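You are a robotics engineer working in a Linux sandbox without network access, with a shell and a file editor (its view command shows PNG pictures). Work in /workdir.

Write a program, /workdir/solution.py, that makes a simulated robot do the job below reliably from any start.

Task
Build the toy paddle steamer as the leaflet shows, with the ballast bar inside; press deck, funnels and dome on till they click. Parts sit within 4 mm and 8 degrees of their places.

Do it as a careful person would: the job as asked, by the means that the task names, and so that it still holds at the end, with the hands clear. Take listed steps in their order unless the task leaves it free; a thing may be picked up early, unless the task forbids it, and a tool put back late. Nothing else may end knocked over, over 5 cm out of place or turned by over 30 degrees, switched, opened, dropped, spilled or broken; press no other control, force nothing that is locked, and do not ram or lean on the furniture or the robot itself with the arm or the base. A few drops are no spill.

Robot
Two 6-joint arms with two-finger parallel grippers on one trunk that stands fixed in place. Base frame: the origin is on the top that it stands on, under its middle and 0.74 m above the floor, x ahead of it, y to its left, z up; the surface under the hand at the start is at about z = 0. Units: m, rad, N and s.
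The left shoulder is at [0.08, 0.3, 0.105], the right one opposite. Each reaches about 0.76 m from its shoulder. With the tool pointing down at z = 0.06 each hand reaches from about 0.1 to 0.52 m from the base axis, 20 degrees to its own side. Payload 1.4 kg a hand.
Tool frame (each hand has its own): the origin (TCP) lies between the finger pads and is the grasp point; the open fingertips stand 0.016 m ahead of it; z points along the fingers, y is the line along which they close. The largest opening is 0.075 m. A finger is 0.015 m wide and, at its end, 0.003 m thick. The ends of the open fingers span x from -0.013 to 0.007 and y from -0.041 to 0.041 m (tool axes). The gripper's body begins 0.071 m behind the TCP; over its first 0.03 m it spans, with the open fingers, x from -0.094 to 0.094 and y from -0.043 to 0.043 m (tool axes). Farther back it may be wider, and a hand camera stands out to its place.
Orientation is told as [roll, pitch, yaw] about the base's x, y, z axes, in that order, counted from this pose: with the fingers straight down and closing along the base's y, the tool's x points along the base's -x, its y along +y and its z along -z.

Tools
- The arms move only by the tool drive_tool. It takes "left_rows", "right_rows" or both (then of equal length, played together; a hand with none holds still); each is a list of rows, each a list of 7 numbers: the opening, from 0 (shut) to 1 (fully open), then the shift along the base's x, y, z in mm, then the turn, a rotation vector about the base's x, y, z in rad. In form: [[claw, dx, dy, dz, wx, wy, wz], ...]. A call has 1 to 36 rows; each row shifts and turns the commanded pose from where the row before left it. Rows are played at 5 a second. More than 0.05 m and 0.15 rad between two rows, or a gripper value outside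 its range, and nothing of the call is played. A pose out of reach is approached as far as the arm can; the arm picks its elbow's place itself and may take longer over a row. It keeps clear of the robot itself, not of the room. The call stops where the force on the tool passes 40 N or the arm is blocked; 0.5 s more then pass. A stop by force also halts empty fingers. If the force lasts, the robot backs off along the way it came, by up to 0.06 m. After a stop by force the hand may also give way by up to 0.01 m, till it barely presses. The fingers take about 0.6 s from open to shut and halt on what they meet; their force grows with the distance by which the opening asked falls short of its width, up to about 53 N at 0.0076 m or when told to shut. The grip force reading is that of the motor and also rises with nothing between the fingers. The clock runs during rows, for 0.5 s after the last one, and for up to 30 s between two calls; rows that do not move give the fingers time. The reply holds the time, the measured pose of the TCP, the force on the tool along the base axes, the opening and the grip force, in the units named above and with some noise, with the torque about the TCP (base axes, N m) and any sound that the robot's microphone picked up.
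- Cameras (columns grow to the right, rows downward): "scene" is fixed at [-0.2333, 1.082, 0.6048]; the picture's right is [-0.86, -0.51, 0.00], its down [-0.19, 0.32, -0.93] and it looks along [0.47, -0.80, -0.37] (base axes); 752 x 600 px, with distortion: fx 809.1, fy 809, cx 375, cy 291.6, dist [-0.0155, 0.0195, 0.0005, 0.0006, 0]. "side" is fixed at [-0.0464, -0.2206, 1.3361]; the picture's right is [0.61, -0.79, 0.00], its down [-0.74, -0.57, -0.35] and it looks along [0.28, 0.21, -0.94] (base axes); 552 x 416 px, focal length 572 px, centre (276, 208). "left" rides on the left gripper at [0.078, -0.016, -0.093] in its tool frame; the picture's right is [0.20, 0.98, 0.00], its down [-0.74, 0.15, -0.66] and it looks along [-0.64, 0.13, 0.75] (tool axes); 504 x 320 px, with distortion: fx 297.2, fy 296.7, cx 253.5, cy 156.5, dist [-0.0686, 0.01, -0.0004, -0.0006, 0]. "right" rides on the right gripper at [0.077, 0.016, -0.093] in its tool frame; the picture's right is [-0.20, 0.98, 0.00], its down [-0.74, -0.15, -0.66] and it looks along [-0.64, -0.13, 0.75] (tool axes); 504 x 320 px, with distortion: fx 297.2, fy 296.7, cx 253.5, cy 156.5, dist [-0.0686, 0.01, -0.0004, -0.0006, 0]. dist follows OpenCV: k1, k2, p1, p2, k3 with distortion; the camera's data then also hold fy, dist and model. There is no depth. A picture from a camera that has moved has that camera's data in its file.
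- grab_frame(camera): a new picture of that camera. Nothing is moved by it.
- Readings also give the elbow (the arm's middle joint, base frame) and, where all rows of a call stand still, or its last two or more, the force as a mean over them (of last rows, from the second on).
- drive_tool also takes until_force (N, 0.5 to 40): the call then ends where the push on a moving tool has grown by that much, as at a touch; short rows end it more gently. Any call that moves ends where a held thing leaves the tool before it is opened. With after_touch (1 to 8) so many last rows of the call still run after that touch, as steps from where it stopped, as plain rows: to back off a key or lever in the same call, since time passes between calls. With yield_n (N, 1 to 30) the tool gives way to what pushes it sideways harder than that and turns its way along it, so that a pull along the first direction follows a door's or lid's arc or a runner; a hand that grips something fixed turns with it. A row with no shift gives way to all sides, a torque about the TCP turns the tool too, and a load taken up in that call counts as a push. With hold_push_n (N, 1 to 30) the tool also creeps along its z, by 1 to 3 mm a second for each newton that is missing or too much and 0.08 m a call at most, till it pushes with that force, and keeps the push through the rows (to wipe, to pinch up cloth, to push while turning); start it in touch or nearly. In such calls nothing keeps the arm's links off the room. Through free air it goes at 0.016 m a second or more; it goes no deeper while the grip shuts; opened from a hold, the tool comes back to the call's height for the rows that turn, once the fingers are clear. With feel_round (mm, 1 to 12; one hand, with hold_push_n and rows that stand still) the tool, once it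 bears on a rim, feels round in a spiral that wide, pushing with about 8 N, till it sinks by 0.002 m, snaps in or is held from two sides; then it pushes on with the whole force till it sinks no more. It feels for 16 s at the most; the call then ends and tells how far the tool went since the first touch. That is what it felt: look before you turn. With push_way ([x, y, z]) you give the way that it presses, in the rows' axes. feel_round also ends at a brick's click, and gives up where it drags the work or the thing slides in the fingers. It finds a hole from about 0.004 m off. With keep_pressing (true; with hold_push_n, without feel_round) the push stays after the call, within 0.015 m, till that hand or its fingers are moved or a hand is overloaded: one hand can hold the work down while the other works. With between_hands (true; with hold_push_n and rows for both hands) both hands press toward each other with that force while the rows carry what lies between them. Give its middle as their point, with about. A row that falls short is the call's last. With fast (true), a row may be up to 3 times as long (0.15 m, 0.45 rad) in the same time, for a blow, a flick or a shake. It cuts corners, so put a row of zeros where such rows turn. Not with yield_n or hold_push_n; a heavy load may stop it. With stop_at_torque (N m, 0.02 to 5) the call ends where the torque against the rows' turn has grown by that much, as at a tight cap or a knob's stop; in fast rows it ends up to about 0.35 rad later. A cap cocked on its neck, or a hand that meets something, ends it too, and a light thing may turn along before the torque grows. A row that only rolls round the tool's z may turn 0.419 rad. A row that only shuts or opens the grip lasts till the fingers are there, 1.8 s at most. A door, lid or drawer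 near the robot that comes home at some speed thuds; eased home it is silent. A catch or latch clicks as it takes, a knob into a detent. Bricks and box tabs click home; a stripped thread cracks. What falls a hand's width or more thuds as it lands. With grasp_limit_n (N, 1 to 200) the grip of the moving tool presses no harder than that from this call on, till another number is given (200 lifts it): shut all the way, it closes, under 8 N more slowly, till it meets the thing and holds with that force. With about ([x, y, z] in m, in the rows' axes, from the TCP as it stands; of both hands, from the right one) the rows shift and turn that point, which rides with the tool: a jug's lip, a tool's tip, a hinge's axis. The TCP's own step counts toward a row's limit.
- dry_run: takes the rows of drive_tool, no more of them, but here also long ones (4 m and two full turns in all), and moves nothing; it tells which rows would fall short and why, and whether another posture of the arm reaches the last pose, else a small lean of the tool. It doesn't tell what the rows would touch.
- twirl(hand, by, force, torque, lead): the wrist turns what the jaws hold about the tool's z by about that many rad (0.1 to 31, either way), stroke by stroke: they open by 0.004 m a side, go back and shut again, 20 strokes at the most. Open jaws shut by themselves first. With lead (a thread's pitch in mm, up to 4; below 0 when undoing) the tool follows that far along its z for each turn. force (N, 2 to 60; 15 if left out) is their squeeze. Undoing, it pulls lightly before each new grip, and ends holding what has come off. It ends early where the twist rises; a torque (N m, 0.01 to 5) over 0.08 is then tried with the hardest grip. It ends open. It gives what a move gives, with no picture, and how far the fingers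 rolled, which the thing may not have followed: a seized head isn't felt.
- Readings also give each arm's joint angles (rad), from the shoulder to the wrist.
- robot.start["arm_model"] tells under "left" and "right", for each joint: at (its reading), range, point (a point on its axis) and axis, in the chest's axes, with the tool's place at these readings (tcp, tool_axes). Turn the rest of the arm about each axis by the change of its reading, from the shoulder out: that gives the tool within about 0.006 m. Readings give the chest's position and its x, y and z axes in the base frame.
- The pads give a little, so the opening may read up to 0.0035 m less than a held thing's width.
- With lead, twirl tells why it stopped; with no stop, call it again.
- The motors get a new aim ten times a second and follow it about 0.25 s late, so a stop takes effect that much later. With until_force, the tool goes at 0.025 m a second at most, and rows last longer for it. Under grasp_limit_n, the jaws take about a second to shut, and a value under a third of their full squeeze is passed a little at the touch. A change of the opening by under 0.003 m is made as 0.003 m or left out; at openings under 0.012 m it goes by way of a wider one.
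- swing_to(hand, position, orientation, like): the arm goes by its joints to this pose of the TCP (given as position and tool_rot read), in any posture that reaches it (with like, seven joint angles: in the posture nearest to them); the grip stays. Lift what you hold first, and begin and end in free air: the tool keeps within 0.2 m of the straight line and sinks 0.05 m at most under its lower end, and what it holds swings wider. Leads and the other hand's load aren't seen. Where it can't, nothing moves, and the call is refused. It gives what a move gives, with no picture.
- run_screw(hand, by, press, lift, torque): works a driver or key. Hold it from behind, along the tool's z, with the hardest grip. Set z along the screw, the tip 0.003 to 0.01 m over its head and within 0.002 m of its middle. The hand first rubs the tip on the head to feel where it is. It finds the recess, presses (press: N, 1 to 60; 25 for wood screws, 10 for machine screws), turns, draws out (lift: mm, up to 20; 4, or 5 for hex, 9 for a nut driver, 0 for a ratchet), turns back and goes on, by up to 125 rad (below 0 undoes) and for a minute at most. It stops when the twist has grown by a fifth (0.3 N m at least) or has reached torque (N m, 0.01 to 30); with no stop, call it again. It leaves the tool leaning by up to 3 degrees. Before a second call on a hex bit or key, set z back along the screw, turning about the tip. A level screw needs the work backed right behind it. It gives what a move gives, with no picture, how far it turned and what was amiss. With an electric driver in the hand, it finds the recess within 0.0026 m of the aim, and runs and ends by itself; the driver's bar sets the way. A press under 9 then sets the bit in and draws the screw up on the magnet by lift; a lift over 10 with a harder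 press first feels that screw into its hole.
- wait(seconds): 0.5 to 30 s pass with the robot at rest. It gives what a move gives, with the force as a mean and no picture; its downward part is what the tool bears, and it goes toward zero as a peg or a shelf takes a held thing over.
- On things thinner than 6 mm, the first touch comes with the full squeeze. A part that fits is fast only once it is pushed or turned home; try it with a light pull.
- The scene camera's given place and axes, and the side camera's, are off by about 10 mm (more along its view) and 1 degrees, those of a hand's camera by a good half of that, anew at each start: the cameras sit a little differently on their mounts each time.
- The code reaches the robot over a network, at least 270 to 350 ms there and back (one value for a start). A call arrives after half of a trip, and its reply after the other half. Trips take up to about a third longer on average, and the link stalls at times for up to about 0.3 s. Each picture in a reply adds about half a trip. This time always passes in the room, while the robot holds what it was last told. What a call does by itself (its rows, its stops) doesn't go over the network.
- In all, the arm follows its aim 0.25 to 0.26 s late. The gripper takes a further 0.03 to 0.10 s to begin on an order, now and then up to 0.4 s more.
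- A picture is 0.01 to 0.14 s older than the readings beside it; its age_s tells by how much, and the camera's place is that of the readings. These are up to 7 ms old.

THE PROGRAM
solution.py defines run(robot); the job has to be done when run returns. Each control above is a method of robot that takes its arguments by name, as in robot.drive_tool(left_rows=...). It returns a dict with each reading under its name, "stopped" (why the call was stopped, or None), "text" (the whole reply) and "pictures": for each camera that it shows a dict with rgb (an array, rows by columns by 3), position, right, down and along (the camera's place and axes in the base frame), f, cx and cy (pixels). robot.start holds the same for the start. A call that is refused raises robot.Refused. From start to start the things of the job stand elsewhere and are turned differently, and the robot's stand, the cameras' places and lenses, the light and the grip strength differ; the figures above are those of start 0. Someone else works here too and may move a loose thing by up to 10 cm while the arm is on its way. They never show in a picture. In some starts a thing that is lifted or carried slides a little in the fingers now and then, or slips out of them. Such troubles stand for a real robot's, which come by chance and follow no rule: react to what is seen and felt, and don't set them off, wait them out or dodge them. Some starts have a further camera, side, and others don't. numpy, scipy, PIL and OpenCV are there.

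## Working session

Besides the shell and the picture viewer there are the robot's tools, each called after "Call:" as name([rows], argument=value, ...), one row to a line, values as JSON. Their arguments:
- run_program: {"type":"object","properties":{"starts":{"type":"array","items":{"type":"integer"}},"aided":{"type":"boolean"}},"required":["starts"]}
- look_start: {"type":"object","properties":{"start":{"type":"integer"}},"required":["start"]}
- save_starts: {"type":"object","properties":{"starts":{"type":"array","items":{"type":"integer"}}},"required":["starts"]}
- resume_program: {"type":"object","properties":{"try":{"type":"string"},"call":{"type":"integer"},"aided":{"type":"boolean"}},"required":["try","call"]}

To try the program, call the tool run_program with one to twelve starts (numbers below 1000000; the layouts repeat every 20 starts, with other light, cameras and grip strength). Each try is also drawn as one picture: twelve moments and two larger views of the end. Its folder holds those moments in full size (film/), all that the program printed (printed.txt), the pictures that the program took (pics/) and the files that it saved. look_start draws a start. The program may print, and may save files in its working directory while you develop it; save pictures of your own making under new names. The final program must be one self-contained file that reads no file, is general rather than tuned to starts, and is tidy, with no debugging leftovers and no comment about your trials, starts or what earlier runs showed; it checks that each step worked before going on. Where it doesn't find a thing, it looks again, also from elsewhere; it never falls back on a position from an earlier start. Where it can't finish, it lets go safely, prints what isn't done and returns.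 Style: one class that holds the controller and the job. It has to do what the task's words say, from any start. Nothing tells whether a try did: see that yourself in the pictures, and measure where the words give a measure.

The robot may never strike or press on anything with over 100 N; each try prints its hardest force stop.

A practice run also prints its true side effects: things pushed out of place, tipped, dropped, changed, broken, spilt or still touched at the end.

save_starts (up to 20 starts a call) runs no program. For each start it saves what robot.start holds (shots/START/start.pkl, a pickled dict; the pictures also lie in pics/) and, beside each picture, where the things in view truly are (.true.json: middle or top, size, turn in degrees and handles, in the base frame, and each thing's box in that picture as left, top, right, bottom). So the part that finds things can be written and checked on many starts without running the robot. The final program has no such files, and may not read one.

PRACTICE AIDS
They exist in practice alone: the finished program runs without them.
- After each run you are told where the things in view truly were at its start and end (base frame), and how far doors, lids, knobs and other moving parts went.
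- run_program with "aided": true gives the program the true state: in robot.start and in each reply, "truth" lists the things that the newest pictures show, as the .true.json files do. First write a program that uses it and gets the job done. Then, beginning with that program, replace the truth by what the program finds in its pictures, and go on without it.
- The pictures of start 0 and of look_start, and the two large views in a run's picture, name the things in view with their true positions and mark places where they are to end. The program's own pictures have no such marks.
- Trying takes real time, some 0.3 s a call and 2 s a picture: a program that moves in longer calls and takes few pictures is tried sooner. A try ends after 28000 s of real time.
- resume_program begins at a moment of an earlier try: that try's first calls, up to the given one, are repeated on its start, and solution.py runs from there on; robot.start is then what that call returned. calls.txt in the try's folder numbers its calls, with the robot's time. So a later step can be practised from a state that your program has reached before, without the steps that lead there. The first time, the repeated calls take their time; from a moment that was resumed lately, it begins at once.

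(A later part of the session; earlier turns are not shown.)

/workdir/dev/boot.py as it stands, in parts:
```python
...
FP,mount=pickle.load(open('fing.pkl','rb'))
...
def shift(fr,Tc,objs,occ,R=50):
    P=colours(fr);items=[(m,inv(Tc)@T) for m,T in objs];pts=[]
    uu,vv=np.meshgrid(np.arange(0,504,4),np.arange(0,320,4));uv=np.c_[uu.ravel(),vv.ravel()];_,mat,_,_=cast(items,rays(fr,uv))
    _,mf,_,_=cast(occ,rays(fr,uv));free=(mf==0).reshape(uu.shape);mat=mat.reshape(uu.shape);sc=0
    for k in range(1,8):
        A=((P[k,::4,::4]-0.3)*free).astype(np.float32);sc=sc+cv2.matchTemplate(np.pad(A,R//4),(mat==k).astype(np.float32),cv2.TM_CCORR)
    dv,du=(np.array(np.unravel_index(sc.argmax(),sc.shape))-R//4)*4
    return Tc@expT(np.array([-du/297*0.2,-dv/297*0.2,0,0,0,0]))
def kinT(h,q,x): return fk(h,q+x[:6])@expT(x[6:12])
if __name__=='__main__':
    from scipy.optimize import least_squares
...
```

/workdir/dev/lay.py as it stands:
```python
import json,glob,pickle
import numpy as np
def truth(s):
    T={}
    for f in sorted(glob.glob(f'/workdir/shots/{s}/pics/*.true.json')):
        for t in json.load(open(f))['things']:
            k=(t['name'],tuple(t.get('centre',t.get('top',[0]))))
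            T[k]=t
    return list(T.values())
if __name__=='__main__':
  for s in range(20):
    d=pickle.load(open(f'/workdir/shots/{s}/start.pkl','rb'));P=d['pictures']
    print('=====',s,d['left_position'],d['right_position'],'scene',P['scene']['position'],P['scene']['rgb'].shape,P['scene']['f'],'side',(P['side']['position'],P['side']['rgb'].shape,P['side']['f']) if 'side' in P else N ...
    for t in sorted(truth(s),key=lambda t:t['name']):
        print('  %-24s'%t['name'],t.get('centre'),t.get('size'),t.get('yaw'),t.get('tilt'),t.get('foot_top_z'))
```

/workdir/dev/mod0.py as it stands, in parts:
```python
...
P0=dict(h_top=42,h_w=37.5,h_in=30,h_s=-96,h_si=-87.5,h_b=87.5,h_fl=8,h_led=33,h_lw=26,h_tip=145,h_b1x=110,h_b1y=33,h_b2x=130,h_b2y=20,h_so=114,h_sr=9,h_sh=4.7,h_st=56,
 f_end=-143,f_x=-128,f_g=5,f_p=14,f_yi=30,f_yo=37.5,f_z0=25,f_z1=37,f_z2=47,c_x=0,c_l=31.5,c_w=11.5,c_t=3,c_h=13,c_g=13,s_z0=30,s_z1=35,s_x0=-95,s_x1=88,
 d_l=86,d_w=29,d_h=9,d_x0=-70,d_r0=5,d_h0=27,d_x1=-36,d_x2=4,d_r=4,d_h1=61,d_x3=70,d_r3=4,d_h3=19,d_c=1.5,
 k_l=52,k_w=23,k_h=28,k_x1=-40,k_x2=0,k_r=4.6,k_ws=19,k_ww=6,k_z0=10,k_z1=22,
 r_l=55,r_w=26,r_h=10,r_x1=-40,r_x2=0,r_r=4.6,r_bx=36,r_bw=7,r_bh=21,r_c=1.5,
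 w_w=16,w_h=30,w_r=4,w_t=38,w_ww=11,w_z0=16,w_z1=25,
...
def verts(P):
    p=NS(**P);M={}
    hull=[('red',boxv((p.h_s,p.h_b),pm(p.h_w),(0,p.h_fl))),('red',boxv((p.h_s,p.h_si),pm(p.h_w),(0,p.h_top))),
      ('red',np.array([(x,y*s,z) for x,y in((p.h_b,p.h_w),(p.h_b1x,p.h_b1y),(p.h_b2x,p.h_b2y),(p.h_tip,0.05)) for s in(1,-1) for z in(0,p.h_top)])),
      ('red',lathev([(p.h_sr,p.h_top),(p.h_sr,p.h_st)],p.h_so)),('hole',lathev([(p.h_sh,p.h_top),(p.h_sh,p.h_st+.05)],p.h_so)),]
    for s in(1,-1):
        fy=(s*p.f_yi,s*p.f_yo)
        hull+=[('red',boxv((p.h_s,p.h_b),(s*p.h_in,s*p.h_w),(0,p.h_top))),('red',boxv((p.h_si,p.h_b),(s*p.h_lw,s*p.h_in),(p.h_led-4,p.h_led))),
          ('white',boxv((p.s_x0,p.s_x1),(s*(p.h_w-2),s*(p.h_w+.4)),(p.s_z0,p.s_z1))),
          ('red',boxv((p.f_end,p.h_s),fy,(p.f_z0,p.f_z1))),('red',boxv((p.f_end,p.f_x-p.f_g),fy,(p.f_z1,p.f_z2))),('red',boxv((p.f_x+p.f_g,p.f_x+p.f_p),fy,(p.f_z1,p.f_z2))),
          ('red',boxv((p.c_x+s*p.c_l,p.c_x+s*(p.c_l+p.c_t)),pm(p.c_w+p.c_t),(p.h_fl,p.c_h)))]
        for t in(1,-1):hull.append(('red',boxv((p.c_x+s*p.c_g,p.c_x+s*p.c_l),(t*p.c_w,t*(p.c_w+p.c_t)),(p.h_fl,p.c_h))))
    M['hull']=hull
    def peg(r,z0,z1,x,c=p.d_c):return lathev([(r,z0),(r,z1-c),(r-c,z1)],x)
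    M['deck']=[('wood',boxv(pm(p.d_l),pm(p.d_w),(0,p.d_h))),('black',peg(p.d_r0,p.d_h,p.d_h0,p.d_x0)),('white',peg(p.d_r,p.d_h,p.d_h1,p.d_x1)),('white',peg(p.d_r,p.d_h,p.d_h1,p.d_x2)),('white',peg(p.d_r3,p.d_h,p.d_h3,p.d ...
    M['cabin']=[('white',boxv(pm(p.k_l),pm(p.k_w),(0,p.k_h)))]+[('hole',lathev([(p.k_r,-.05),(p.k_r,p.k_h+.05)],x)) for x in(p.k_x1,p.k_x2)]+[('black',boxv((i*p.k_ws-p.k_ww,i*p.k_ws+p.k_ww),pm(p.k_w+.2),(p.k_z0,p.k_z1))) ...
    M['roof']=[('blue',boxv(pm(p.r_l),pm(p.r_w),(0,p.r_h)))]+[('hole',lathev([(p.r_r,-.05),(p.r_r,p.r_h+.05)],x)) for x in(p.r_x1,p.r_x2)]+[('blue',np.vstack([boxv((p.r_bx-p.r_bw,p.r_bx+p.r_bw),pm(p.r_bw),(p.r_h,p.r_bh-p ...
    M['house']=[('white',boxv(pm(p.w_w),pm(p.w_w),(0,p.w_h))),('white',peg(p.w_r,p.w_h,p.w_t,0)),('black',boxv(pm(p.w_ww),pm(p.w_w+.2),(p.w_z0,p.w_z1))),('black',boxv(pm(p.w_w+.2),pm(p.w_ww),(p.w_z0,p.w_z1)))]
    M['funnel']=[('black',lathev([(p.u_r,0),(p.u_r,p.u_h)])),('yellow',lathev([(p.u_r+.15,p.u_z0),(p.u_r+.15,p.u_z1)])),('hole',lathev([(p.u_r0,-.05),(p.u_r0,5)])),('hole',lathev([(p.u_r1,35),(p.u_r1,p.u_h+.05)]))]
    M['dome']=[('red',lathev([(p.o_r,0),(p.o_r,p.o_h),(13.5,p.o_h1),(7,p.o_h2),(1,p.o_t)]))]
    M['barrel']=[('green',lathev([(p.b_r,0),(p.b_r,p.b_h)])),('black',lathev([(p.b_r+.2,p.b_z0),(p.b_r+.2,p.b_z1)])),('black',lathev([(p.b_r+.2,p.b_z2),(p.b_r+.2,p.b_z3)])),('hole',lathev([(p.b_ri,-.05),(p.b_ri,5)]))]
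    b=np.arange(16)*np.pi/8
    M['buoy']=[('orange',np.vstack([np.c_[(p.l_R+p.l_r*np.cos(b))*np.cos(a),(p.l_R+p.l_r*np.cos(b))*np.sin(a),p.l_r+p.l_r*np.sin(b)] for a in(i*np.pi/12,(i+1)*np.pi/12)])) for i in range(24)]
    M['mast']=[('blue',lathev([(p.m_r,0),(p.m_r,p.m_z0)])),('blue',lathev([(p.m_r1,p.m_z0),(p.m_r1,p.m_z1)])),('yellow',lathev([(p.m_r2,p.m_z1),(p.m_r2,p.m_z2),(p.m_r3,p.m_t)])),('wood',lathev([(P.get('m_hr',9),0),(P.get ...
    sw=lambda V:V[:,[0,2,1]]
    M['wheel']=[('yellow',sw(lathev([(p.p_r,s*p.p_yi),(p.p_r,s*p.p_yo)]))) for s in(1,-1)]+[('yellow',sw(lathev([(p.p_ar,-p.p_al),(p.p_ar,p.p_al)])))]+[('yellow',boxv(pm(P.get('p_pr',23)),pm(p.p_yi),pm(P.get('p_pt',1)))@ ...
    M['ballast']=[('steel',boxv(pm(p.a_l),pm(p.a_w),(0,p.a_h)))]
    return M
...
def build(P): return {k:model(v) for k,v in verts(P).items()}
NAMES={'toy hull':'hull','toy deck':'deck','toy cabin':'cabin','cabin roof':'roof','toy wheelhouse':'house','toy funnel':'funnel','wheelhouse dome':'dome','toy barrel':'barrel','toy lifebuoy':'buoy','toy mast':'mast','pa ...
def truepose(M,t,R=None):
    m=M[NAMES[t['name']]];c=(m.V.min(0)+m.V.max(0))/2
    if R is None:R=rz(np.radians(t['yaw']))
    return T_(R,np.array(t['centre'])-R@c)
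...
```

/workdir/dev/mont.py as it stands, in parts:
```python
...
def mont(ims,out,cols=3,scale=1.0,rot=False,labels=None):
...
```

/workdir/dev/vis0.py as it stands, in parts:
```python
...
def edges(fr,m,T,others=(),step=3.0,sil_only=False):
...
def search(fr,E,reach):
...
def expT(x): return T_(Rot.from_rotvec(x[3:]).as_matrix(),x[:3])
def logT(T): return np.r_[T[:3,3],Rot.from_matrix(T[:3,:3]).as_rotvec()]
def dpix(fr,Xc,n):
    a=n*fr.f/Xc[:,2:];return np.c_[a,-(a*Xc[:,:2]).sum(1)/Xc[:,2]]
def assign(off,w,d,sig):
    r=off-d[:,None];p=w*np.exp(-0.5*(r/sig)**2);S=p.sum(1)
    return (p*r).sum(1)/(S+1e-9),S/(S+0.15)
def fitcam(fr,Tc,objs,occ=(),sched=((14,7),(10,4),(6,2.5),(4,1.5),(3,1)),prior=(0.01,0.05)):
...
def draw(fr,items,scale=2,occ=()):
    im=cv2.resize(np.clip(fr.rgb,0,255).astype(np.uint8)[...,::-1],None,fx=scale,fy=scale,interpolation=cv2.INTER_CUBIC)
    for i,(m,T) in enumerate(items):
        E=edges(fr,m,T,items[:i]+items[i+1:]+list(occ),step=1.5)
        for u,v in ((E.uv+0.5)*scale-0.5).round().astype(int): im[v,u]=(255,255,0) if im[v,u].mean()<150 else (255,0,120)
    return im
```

```bash
cd /workdir/dev && sed -i 's/@ry(i\*np.pi\/4).T) for i in range(4)/@ry(i*np.pi\/3).T) for i in range(3)/' mod0.py && cat > t3.py <<'E'
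from boot import *
from scipy.optimize import least_squares
# bootstrap left kinematics by colour overlap
M=build(P0);out=pickle.load(open('boot.pkl','rb'))
objs=[(M[NAMES[t['name']]],truepose(M,t)) for t in lay.truth(0) if t['name'] in NAMES and t['tilt']<12 and t['name']!='toy barrel']
h='left';O=[o for o in out if o.h==h];x=np.zeros(12)
for rnd in range(4):
    for o in O:
        Tk=kinT(h,o.q,x)@mount[0,h]
        if rnd<2:
            o.Tc=shift(o.fr,Tk,objs,o.occ);o.sc=1;X=np.array([0,-0.03,0.17]);J=np.array([np.r_[g,np.cross(X,g)] for g in np.eye(3)[:2]]);o.H=J.T@J/0.002**2
        else:o.Tc,o.sc,o.H=fitcam(o.fr,Tk,objs,o.occ,sched=((10,4),(8,3),(6,2.5),(4,1.5),(3,1)),prior=(0.003,0.015))
    Ls=[np.linalg.cholesky(np.linalg.inv(np.linalg.inv(o.H+np.eye(6))*4+np.diag([.002**2]*3+[.01**2]*3))).T for o in O]
    r=least_squares(lambda x:np.concatenate([L@logT(inv(o.Tc)@kinT(h,o.q,x)@mount[0,h]) for o,L in zip(O,Ls)]+[x/np.r_[[.05]*6,[.002]*3,[.005]*3]]),x,loss='cauchy');x=r.x
    print(x*1000,np.median(abs(r.fun)),np.mean([o.sc for o in O]))
pickle.dump(out,open('boot.pkl','wb'))
mont([draw(out[i].fr,[(m,inv(out[i].Tc)@T) for m,T in objs],occ=out[i].occ) for i in (1,16,33,12)],'../v/a.png',2,0.8,True)
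E
python3 t3.py
```

```text
[-11.5  -23.88  29.85 -13.25 -17.48  -1.3    0.77   0.25   0.6   -0.08   0.38  -0.05] 0.00773388633208519 1.0
[-14.59 -20.72  27.42 -11.77 -20.     1.88   0.64  -0.03   0.54   0.03   0.33  -0.01] 0.002260912580574828 1.0
[-16.8    7.9   -5.24  16.23 -20.27 -28.68   0.87  -0.25  -0.49   1.7    6.83   0.29] 1.054290026346083 0.4614684735453881
[-17.65  34.64 -38.75  47.59 -22.37 -43.94   0.45  -0.03  -0.11  -0.27   9.36   0.26] 0.8318647946538711 0.5040017218333332
```

View /workdir/v/a.png

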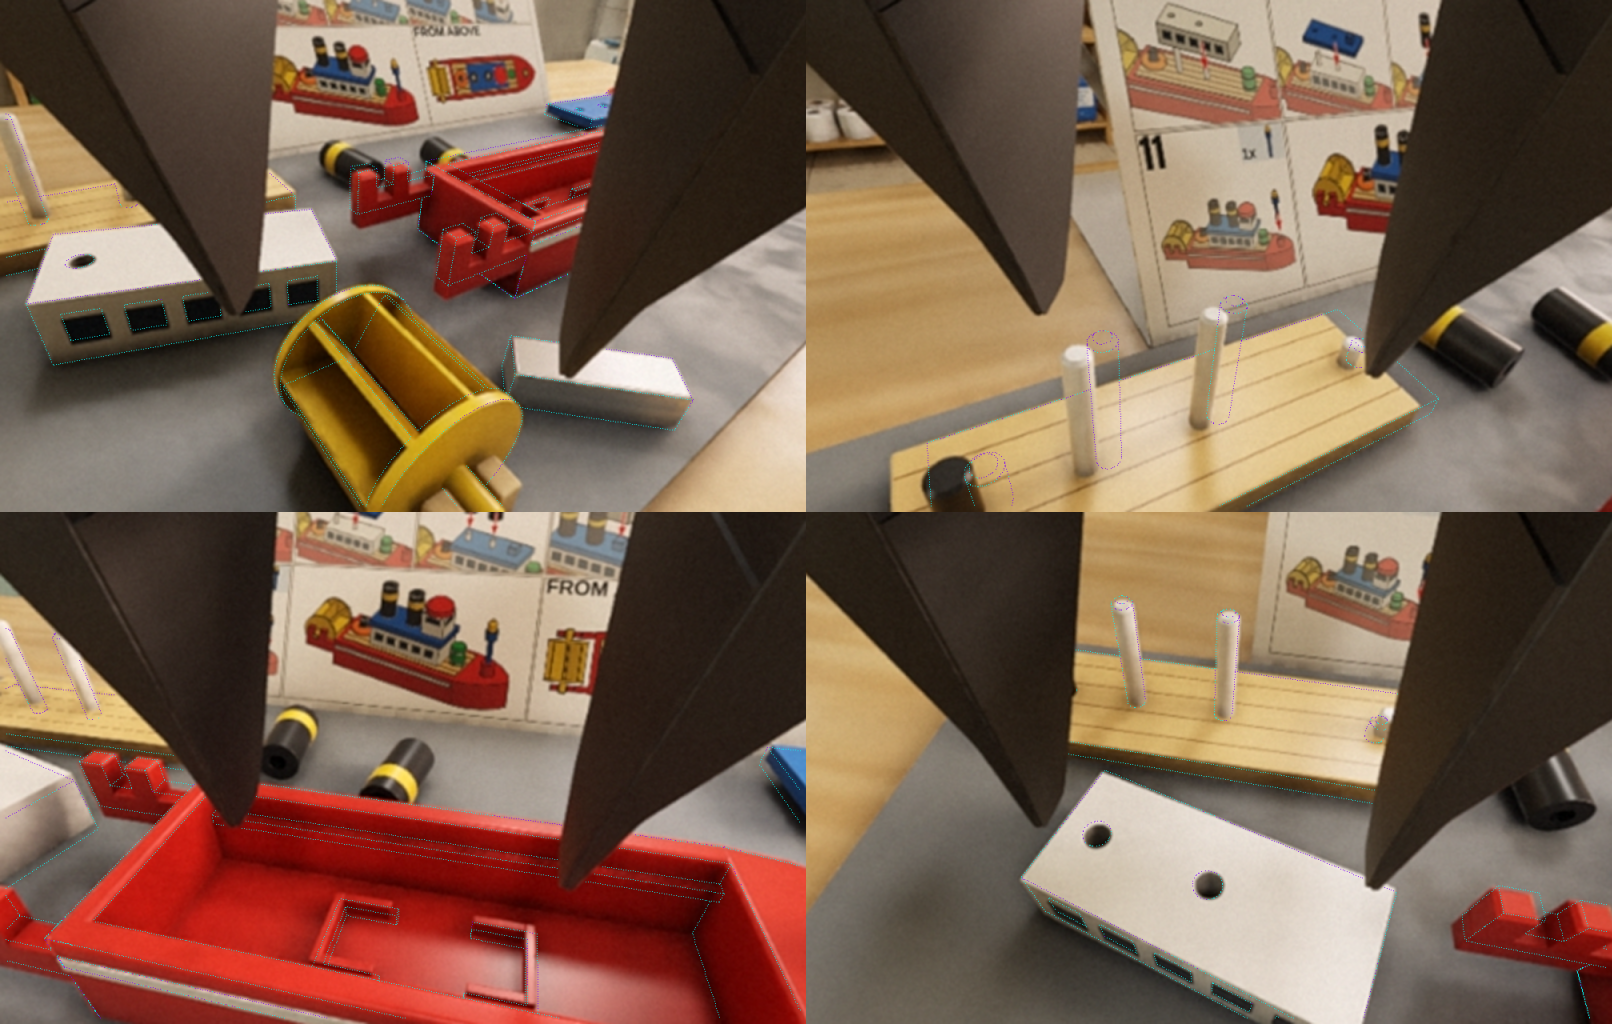

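```bash
cd /workdir/dev && cat > ba.py <<'E'
from boot import *
import sys,os
def adj(T):
    R,p=T[:3,:3],T[:3,3];A=np.zeros((6,6));A[:3,:3]=A[3:,3:]=R;A[:3,3:]=np.cross(p,R.T).T;return A
def camof(o,K): return kinT(o.h,o.q+o.dq,K[o.k])@mount[o.k]
def ba(P,out,objs,K,sched,free,dqs=0.006,psig=2.0):
    ks=list(K);N=len(free);i_o=N;i_k=i_o+6*len(objs);i_p=i_k+12*len(ks);tot=i_p+6*len(out)
    for reach,sig in sched:
        M=build(P);H=np.zeros((tot,tot));b=np.zeros(tot);dV={k:[] for k in M}
        for j,nm in enumerate(free):
            for k,v in verts({**P,nm:P[nm]+0.1}).items():
                d=(np.vstack([a for _,a in v])/1000-M[k].V)*10
                if abs(d).max()>1e-9:dV[k].append((j,d))
        st=[]
        for pi,o in enumerate(out):
            Tc=camof(o,K);Jk=np.array([logT(inv(Tc)@kinT(o.h,o.q+o.dq,K[o.k]+1e-5*e)@mount[o.k])/1e-5 for e in np.eye(12)]).T
            ids=[j for j,ob in enumerate(objs) if pi in ob.pics];items=[(M[objs[j].name],inv(Tc)@objs[j].T) for j in ids];ws=[]
            for a,j in enumerate(ids):
                m,T=items[a];E=edges(o.fr,m,T,items[:a]+items[a+1:]+o.occ)
                if len(E.X)<5:continue
                off,ww=search(o.fr,E,reach);r,W=assign(off,ww,np.zeros(len(off)),sig);ws.append(np.c_[W,r]);W=W*np.where(E.clean,1,0.2)
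                Xc=tp(T,E.X);g=dpix(o.fr,Xc,E.n);go=g@T[:3,:3];Jc=-np.c_[g,np.cross(Xc,g)]@Jk
                cols=[((d[E.ev[:,0]]*(1-E.t[:,None])+d[E.ev[:,1]]*E.t[:,None])*go).sum(1) for _,d in dV[objs[j].name]]
                J=np.column_stack(cols+[go,np.cross(E.X,go),Jc,Jc[:,:6]])
                idx=np.r_[[jj for jj,_ in dV[objs[j].name]],i_o+6*j+np.arange(6),i_k+12*ks.index(o.k)+np.arange(12),i_p+6*pi+np.arange(6)].astype(int)
                W=W*0.2/sig**2;H[np.ix_(idx,idx)]+=J.T@(J*W[:,None]);b[idx]+=J.T@(W*r)
            if ws:ws=np.vstack(ws);o.sc=ws[:,0].mean();st.append((o.sc,np.sqrt((ws[:,0]*ws[:,1]**2).sum()/(ws[:,0].sum()+1e-9))))
        sg=np.r_[[psig]*N,np.concatenate([ob.sig for ob in objs]),np.tile(np.r_[[.05]*6,[.002]*3,[.005]*3],len(ks)),[dqs]*(6*len(out))]
        x=np.r_[[P[k]-P0[k] for k in free],np.concatenate([logT(inv(ob.T0)@ob.T) for ob in objs]),np.concatenate([K[k] for k in ks]),np.concatenate([o.dq for o in out])]
        dx=np.linalg.solve(H+np.diag(1/sg**2),b-x/sg**2)*1.3
        for j,nm in enumerate(free):P[nm]+=dx[j]
        for j,ob in enumerate(objs):ob.T=ob.T@expT(dx[i_o+6*j:][:6])
        for j,k in enumerate(ks):K[k]=K[k]+dx[i_k+12*j:][:12]
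        for j,o in enumerate(out):o.dq=o.dq+dx[i_p+6*j:][:6]
        print(reach,sig,np.mean(st,0),flush=True)
if __name__=='__main__':
    if len(sys.argv)>1:P,out,objs,K=pickle.load(open('ba.pkl','rb'));P={**P0,**P};exec(sys.argv[1]);sched=((6,2),(4,1.5),(4,1),(4,1),(3,1),(3,.7),(3,.7),(3,.7))
    else:
        P=dict(P0);M=build(P);out=pickle.load(open('boot.pkl','rb'))
        for o in out:o.k=(0,o.h);o.dq=np.zeros(6)
        K={(0,'left'):np.array([-17.65,34.64,-38.75,47.59,-22.37,-43.94,0.45,-0.03,-0.11,-0.27,9.36,0.26])/1000,(0,'right'):np.array([-13.11,-2.6,-5.4,15.39,-13.95,11.44,0.93,0.1,3.81,0.12,1.58,0.08])/1000}
        objs=[]
        for t in lay.truth(0):
            if t['name'] not in NAMES:continue
            n=NAMES[t['name']];sig=np.array([.0005,.0005,.0002,.001,.001,.006]);pics=range(75);T=truepose(M,t)
            if n=='hull':sig[0]=0.002
            if n=='barrel':pics=range(55)
            if n=='wheel':c=[truepose(M,t,rz(-np.pi/2)@ry(a)) for a in np.arange(0,1.05,0.05)];v=(0,1,2,3,4);sig[4]=0.2
            if n=='funnel':c=[truepose(M,t,rz(a)@ry(np.pi/2)) for a in np.arange(0,6.28,0.1)];v=(20,21,22,23,24,27,32);sig=np.array([.0003,.003,.003,.2,.005,.001]);pics=range(20,34)
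            if n=='house':c=[truepose(M,t,ry(-0.245)@rz(a)) for a in np.arange(0,1.57,0.05)];v=(70,71,72,73,74);sig[3:]=0.1;sig[2]=0.001
            if t['tilt']>5:
                def sc(T):
                    s=0
                    for i in v:
                        E=edges(out[i].fr,M[n],inv(camof(out[i],K))@T,out[i].occ)
                        if len(E.X):s+=assign(*search(out[i].fr,E,5),np.zeros(len(E.X)),2)[1].mean()
                    return s
                T=max(c,key=sc)
            objs.append(NS(name=n,T=T,T0=T.copy(),sig=sig,pics=set(pics)))
        ba(P,out,objs,K,((12,6),(10,4),(8,3),(8,3)),[],dqs=0.001);sched=((8,3),(8,3),(6,2),(6,2),(4,1.5),(4,1.5),(4,1),(4,1),(3,1),(3,.7))
    ba(P,out,objs,K,sched,list(P))
    pickle.dump((P,out,objs,K),open('ba.pkl','wb'))
    print(' '.join(f'{k}={v:.1f}' for k,v in P.items()))
    for k in K:print(k,K[k]*1000,np.std([o.dq for o in out if o.k==k],0)*1000)
    for ob in objs:print(ob.name,logT(inv(ob.T0)@ob.T)*1000)
    print([round(float(o.sc),2) for o in out])
E
time python3 ba.py
```

```text
12 6 [0.86 2.93]
10 4 [0.84 2.07]
8 3 [0.81 1.62]
8 3 [0.82 1.52]
8 3 [0.82 1.48]
8 3 [0.84 1.17]
6 2 [0.82 0.85]
6 2 [0.82 0.74]
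4 1.5 [0.81 0.64]
4 1.5 [0.81 0.6 ]
4 1 [0.77 0.54]
4 1 [0.78 0.5 ]
3 1 [0.78 0.5 ]
3 0.7 [0.74 0.45]
h_top=36.7 h_w=37.4 h_in=29.9 h_s=-96.2 h_si=-89.3 h_b=85.1 h_fl=3.9 h_led=26.8 h_lw=29.3 h_tip=147.4 h_b1x=108.1 h_b1y=33.2 h_b2x=132.8 h_b2y=19.3 h_so=115.9 h_sr=8.7 h_sh=4.1 h_st=55.1 f_end=-141.2 f_x=-126.5 f_g=4.5 f_p=14.7 f_yi=28.6 f_yo=36.9 f_z0=16.0 f_z1=29.0 f_z2=42.2 c_x=-2.1 c_l=32.6 c_w=13.3 c_t=0.1 c_h=10.0 c_g=14.0 s_z0=24.6 s_z1=30.7 s_x0=-94.7 s_x1=84.1 d_l=86.0 d_w=28.9 d_h=10.9 d_x0=-69.3 d_r0=5.6 d_h0=29.9 d_x1=-34.0 d_x2=6.1 d_r=3.9 d_h1=59.2 d_x3=74.1 d_r3=3.9 d_h3=22.2 d_c=-0.1 k_l=52.1 k_w=23.0 k_h=27.6 k_x1=-38.9 k_x2=1.1 k_r=4.2 k_ws=19.0 k_ww=6.4 k_z0=7.9 k_z1=19.7 r_l=55.0 r_w=26.0 r_h=8.6 r_x1=-39.1 r_x2=1.1 r_r=4.2 r_bx=36.2 r_bw=6.9 r_bh=19.4 r_c=0.0 w_w=15.8 w_h=29.6 w_r=3.9 w_t=36.5 w_ww=10.8 w_z0=17.3 w_z1=26.0 u_r=10.8 u_h=43.5 u_z0=26.6 u_z1=35.9 u_r0=4.2 u_r1=10.6 o_r=19.0 o_h=8.2 o_h1=13.1 o_h2=16.3 o_t=18.3 b_r=10.0 b_h=25.8 b_z0=5.1 b_z1=5.7 b_z2=18.6 b_z3=20.6 b_ri=4.6 l_R=11.6 l_r=5.1 m_r=3.7 m_z0=52.5 m_z1=65.5 m_r1=7.7 m_r2=6.0 m_z2=75.0 m_t=79.7 m_r3=3.1 p_r=24.0 p_yo=26.1 p_yi=22.9 p_ar=4.1 p_al=39.4 a_l=29.5 a_w=9.6 a_h=14.8 m_hr=9.9 m_hh=15.4 p_pr=23.6 p_pt=0.6
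(0, 'left') [-10.76  41.35 -37.1   48.65  -9.6  -39.32   0.61  -0.17   0.74  -1.01   2.1    0.44] [7.1  4.06 9.62 9.67 6.49 6.55]
(0, 'right') [-12.6    6.09  -5.84  14.68  -9.74   8.94   0.89  -0.01   2.38   1.42   1.98   0.09] [3.75 2.25 3.4  2.25 3.61 3.05]
ballast [ 1.16 -0.82  0.14 -0.1  -0.32  5.66]
wheel [-0.03 -1.64 -0.38 -0.69  8.89 -0.03]
cabin [ 0.14 -1.64 -0.05  0.17  0.37  5.43]
roof [ 0.05 -1.01 -0.5   0.96  0.98  1.89]
house [ -0.47   0.4   -0.06   1.94   5.79 158.61]
buoy [-0.38 -0.22 -0.11 -0.07 -0.03  0.35]
barrel [-0.27  0.67 -0.07  0.07 -0.13 -0.  ]
mast [ 0.22 -0.69  0.18  0.03 -0.35 -0.14]
deck [-0.37 -1.59 -0.05  2.06 -0.08  0.44]
funnel [  0.05   0.05  -1.23 -24.7   -5.07  -0.01]
funnel [ 0.1   0.39  1.62 21.61  1.72 -0.01]
dome [-0.47  0.49  0.33 -0.2  -0.24  0.01]
hull [-1.54 -1.24  0.58  0.85 -0.15  2.11]
[0.7, 0.75, 0.72, 0.73, 0.53, 0.4, 0.74, 0.71, 0.76, 0.72, 0.75, 0.77, 0.81, 0.81, 0.65, 0.8, 0.45, 0.78, 0.79, 0.81, 0.77, 0.69, 0.8, 0.8, 0.76, 0.74, 0.73, 0.71, 0.75, 0.75, 0.7, 0.71, 0.71, 0.7, 0.69, 0.72, 0.75, 0.75, 0.78, 0.72, 0.73, 0.75, 0.73, 0.68, 0.73, 0.77, 0.79, 0.73, 0.74, 0.67, 0.79, 0.78, 0.81, 0.73, 0.78, 0.79, 0.8, 0.82, 0.77, 0.74, 0.81, 0.74, 0.82, 0.8, 0.74, 0.8, 0.83, 0.78, 0.76, 0.75, 0.74, 0.78, 0.77, 0.73, 0.77]
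real	0m38.927s
user	1m5.163s
sys	0m1.030s
```

```bash
cd /workdir; ls; ls dev runs v; wc -l dev/*.py; cat dev/kin.py dev/drv.py
```

```text
dev
pics
runs
shots
solution.py
start0
v
dev:
__pycache__
ba.pkl
ba.py
boot.pkl
boot.py
drv.py
fing.pkl
fing0.py
fing1.py
kin.py
kin0.py
lay.py
lay2.py
mod0.py
mont.py
show.py
t1.py
t2.py
t3.py
vis0.py

runs:
002_start0
003_start0
003_start8
004_start0
005_start18

v:
a.png
b.png
scenes.png
sides.png
   66 dev/ba.py
   37 dev/boot.py
   59 dev/drv.py
   27 dev/fing0.py
   47 dev/fing1.py
   50 dev/kin.py
   36 dev/kin0.py
   15 dev/lay.py
   11 dev/lay2.py
   53 dev/mod0.py
   20 dev/mont.py
    7 dev/show.py
   11 dev/t1.py
    6 dev/t2.py
   17 dev/t3.py
  103 dev/vis0.py
  565 total
import numpy as np
from scipy.spatial.transform import Rotation as Rot
def rx(a):
    c,s=np.cos(a),np.sin(a);return np.array([[1,0,0],[0,c,-s],[0,s,c]])
def ry(a):
    c,s=np.cos(a),np.sin(a);return np.array([[c,0,s],[0,1,0],[-s,0,c]])
def rz(a):
    c,s=np.cos(a),np.sin(a);return np.array([[c,-s,0],[s,c,0],[0,0,1]])
D=np.diag([-1.,1,-1])
SIDE={'left':1,'right':-1}
LO=np.array([-2.583,-1.535,0.035,-1.535,0.035,-2.059]);HI=np.array([3.019,2.059,3.054,1.535,3.106,2.059])
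def T_(R=None,p=(0,0,0)):
    T=np.eye(4)
    if R is not None:T[:3,:3]=R
    T[:3,3]=p;return T
def inv(T): return T_(T[:3,:3].T,-T[:3,:3].T@T[:3,3])
def fk(h,q):
    side=SIDE[h]
    R0=rz(-side*q[0]);p=np.array([0.06,0.3*side,0.105])+R0@[0.02,0,0]
    p=p+R0@ry(q[1])@[0,0,0.264]
    p=p+R0@ry(q[1]+q[2])@[-0.06,0,0.245]
    R=R0@ry(q[1]+q[2]+q[3])
    p=p+R@[0,0,0.0748]
    R=R@rx(-side*(q[4]-np.pi/2))@rz(-side*q[5])
    return T_(R,p+R@[0.044,0,0.1655])
def ik(h,T):
    side=SIDE[h];R=T[:3,:3]
    w=T[:3,3]-R@[0.044,0,0.1655]-[0.06,0.3*side,0.105]
    az=np.arctan2(w[1],w[0]);M=rz(-az)@R
    pitch=np.arctan2(M[0,2],M[2,2])%(2*np.pi);b=-np.arcsin(np.clip(M[1,2],-1,1));c=np.arctan2(M[1,0],M[1,1])
    r=np.hypot(w[0],w[1])-0.02-0.0748*np.sin(pitch);z=w[2]-0.0748*np.cos(pitch)
    l1,l2=0.264,np.hypot(0.245,0.06);co=(r*r+z*z-l1*l1-l2*l2)/(2*l1*l2)
    if abs(co)>1:return None
    e=np.arccos(co);q1=np.arctan2(r,z)-np.arctan2(l2*np.sin(e),l1+l2*np.cos(e));q2=e+np.arctan2(0.06,0.245)
    return np.array([-side*az,q1,q2,pitch-q1-q2,np.pi/2-side*b,-side*c])
def ok(q,m=0.03): return q is not None and (q>LO+m).all() and (q<HI-m).all()
def pose_of(st,h): return T_(Rot.from_euler('xyz',st[h+'_tool_rot']).as_matrix()@D,st[h+'_position'])
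def q_of(st,h): return np.delete(st[h+'_joint angles'],2)
def row(A,B,g): return [float(g),*map(float,(B[:3,3]-A[:3,3])*1000),*map(float,Rot.from_matrix(B[:3,:3]@A[:3,:3].T).as_rotvec())]
if __name__=='__main__':
    for h in SIDE:
        for i in range(5):
            q=np.array([0.3,0.4,1.3,1.0,1.4,0.3])+np.random.randn(6)*0.3
            print(np.abs(ik(h,fk(h,q))-q).max())
def jac(h,q):
    T=fk(h,q);J=np.zeros((6,6))
    for i in range(6):
        d=np.zeros(6);d[i]=1e-5;U=fk(h,q+d)
        J[:3,i]=(U[:3,3]-T[:3,3])/1e-5;J[3:,i]=Rot.from_matrix(U[:3,:3]@T[:3,:3].T).as_rotvec()/1e-5
    return J
import numpy as np,pickle
from kin import *
np.set_printoptions(precision=4,suppress=True,linewidth=200)
def camT(h):
    s=SIDE[h]
    R=np.array([[0.2035*s,0.979,0],[-0.738,0.153*s,-0.657],[-0.643,0.134*s,0.754]]).T
    U,_,V=np.linalg.svd(R)
    return T_(U@V,[0.0781,-0.0171,-0.0929] if s>0 else [0.0766,0.0165,-0.0931])
DB=np.array([7,25,16,16,16,14])*1e-3
class Drv:
    def __init__(s,robot):
        s.r=robot;s.st=robot.start;s.qc={h:ik(h,pose_of(s.st,h)) for h in SIDE};s.g={h:1.0 for h in SIDE};s.shots=[];s.truth={}
        s.upd(s.st);s.log=[]
    def upd(s,r):
        n=0
        for t in r.get('truth',[]):
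            s.truth[t['name']+(str(n) if t['name']=='toy funnel' else '')]=t;n+=t['name']=='toy funnel'
    def q(s,h): return ik(h,pose_of(s.st,h))
    def T(s,h): return pose_of(s.st,h)
    def path(s,h,qs,g=None,hold=0,step=1.0,**kw):
        if g is not None:s.g[h]=g
        rows=[];q0=s.qc[h]
        for q1 in qs:
            n=1
            while True:
                Ts=[fk(h,q0+(q1-q0)*i/n) for i in range(n+1)]
                rr=[row(a,b,s.g[h]) for a,b in zip(Ts,Ts[1:])]
                if all(np.linalg.norm(r[1:4])<45*step and np.linalg.norm(r[4:])<0.14*step for r in rr):break
                n+=1
            rows+=rr;q0=q1
        rows+=[[s.g[h],0,0,0,0,0,0]]*hold
        for i in range(0,len(rows),36):
            s.st=s.r.drive_tool(**{h+'_rows':rows[i:i+36]},**kw)
            ex={k:v for k,v in s.st.items() if not k.startswith(('left_','right_','chest','t','pictures')) and 'allow' not in k and v}
            if ex:print('!!',ex)
        s.qc[h]=q0;s.log.append((h,q0,{k:v for k,v in s.st.items() if k!='truth'}))
    def go(s,h,T,g=None,it=0,**kw):
        q=ik(h,T);assert ok(q,0.0),q
        s.goq(h,q,g,it,**kw)
    def goq(s,h,q,g=None,it=0,**kw):
        e=q-s.q(h)
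        s.path(h,[np.clip(np.where(abs(e)>0.002,q+np.sign(e)*DB,s.qc[h]),LO,HI)],g,hold=1,**kw)
        for i in range(it):
            e=q-s.q(h)
            if abs(e).max()<0.004:break
            s.path(h,[np.clip(np.where(abs(e)>0.002,q+np.sign(e)*DB,s.qc[h]),LO,HI)],g,hold=1)
    def grip(s,h,g,**kw): s.path(h,[s.qc[h]],g,hold=2,**kw)
    def pic(s,c,tag=''):
        r=s.r.grab_frame(camera=c);s.upd(r)
        d=dict(cam=c,tag=tag,pic=r['pictures'][c],truth=r.get('truth'),st={k:v for k,v in s.st.items() if k not in('truth','pictures','text','arm_model')},qc=dict(s.qc))
        s.shots.append(d);return d
    def save(s): pickle.dump(s.shots,open('shots.pkl','wb'));pickle.dump(s.log,open('log.pkl','wb'))
def tool(p,yaw,tilt=0,lean=0): return T_(rz(yaw)@ry(-tilt)@rx(lean)@D,p)
def view(h,target,yaw,tilt,dist,v=-0.22,lean=0,u=0):
    R=rz(yaw)@ry(-tilt)@rx(lean)@D;C=camT(h)
    d=C[:3,:3]@[u,v,1];d/=np.linalg.norm(d)
    return T_(R,np.array(target)-R@(C[:3,3]+d*dist))
def azim(h,p): return np.arctan2(p[1]-0.3*SIDE[h],p[0]-0.06)
HOME=np.array([0,-0.1,1.45,1.35,1.57,0])
```

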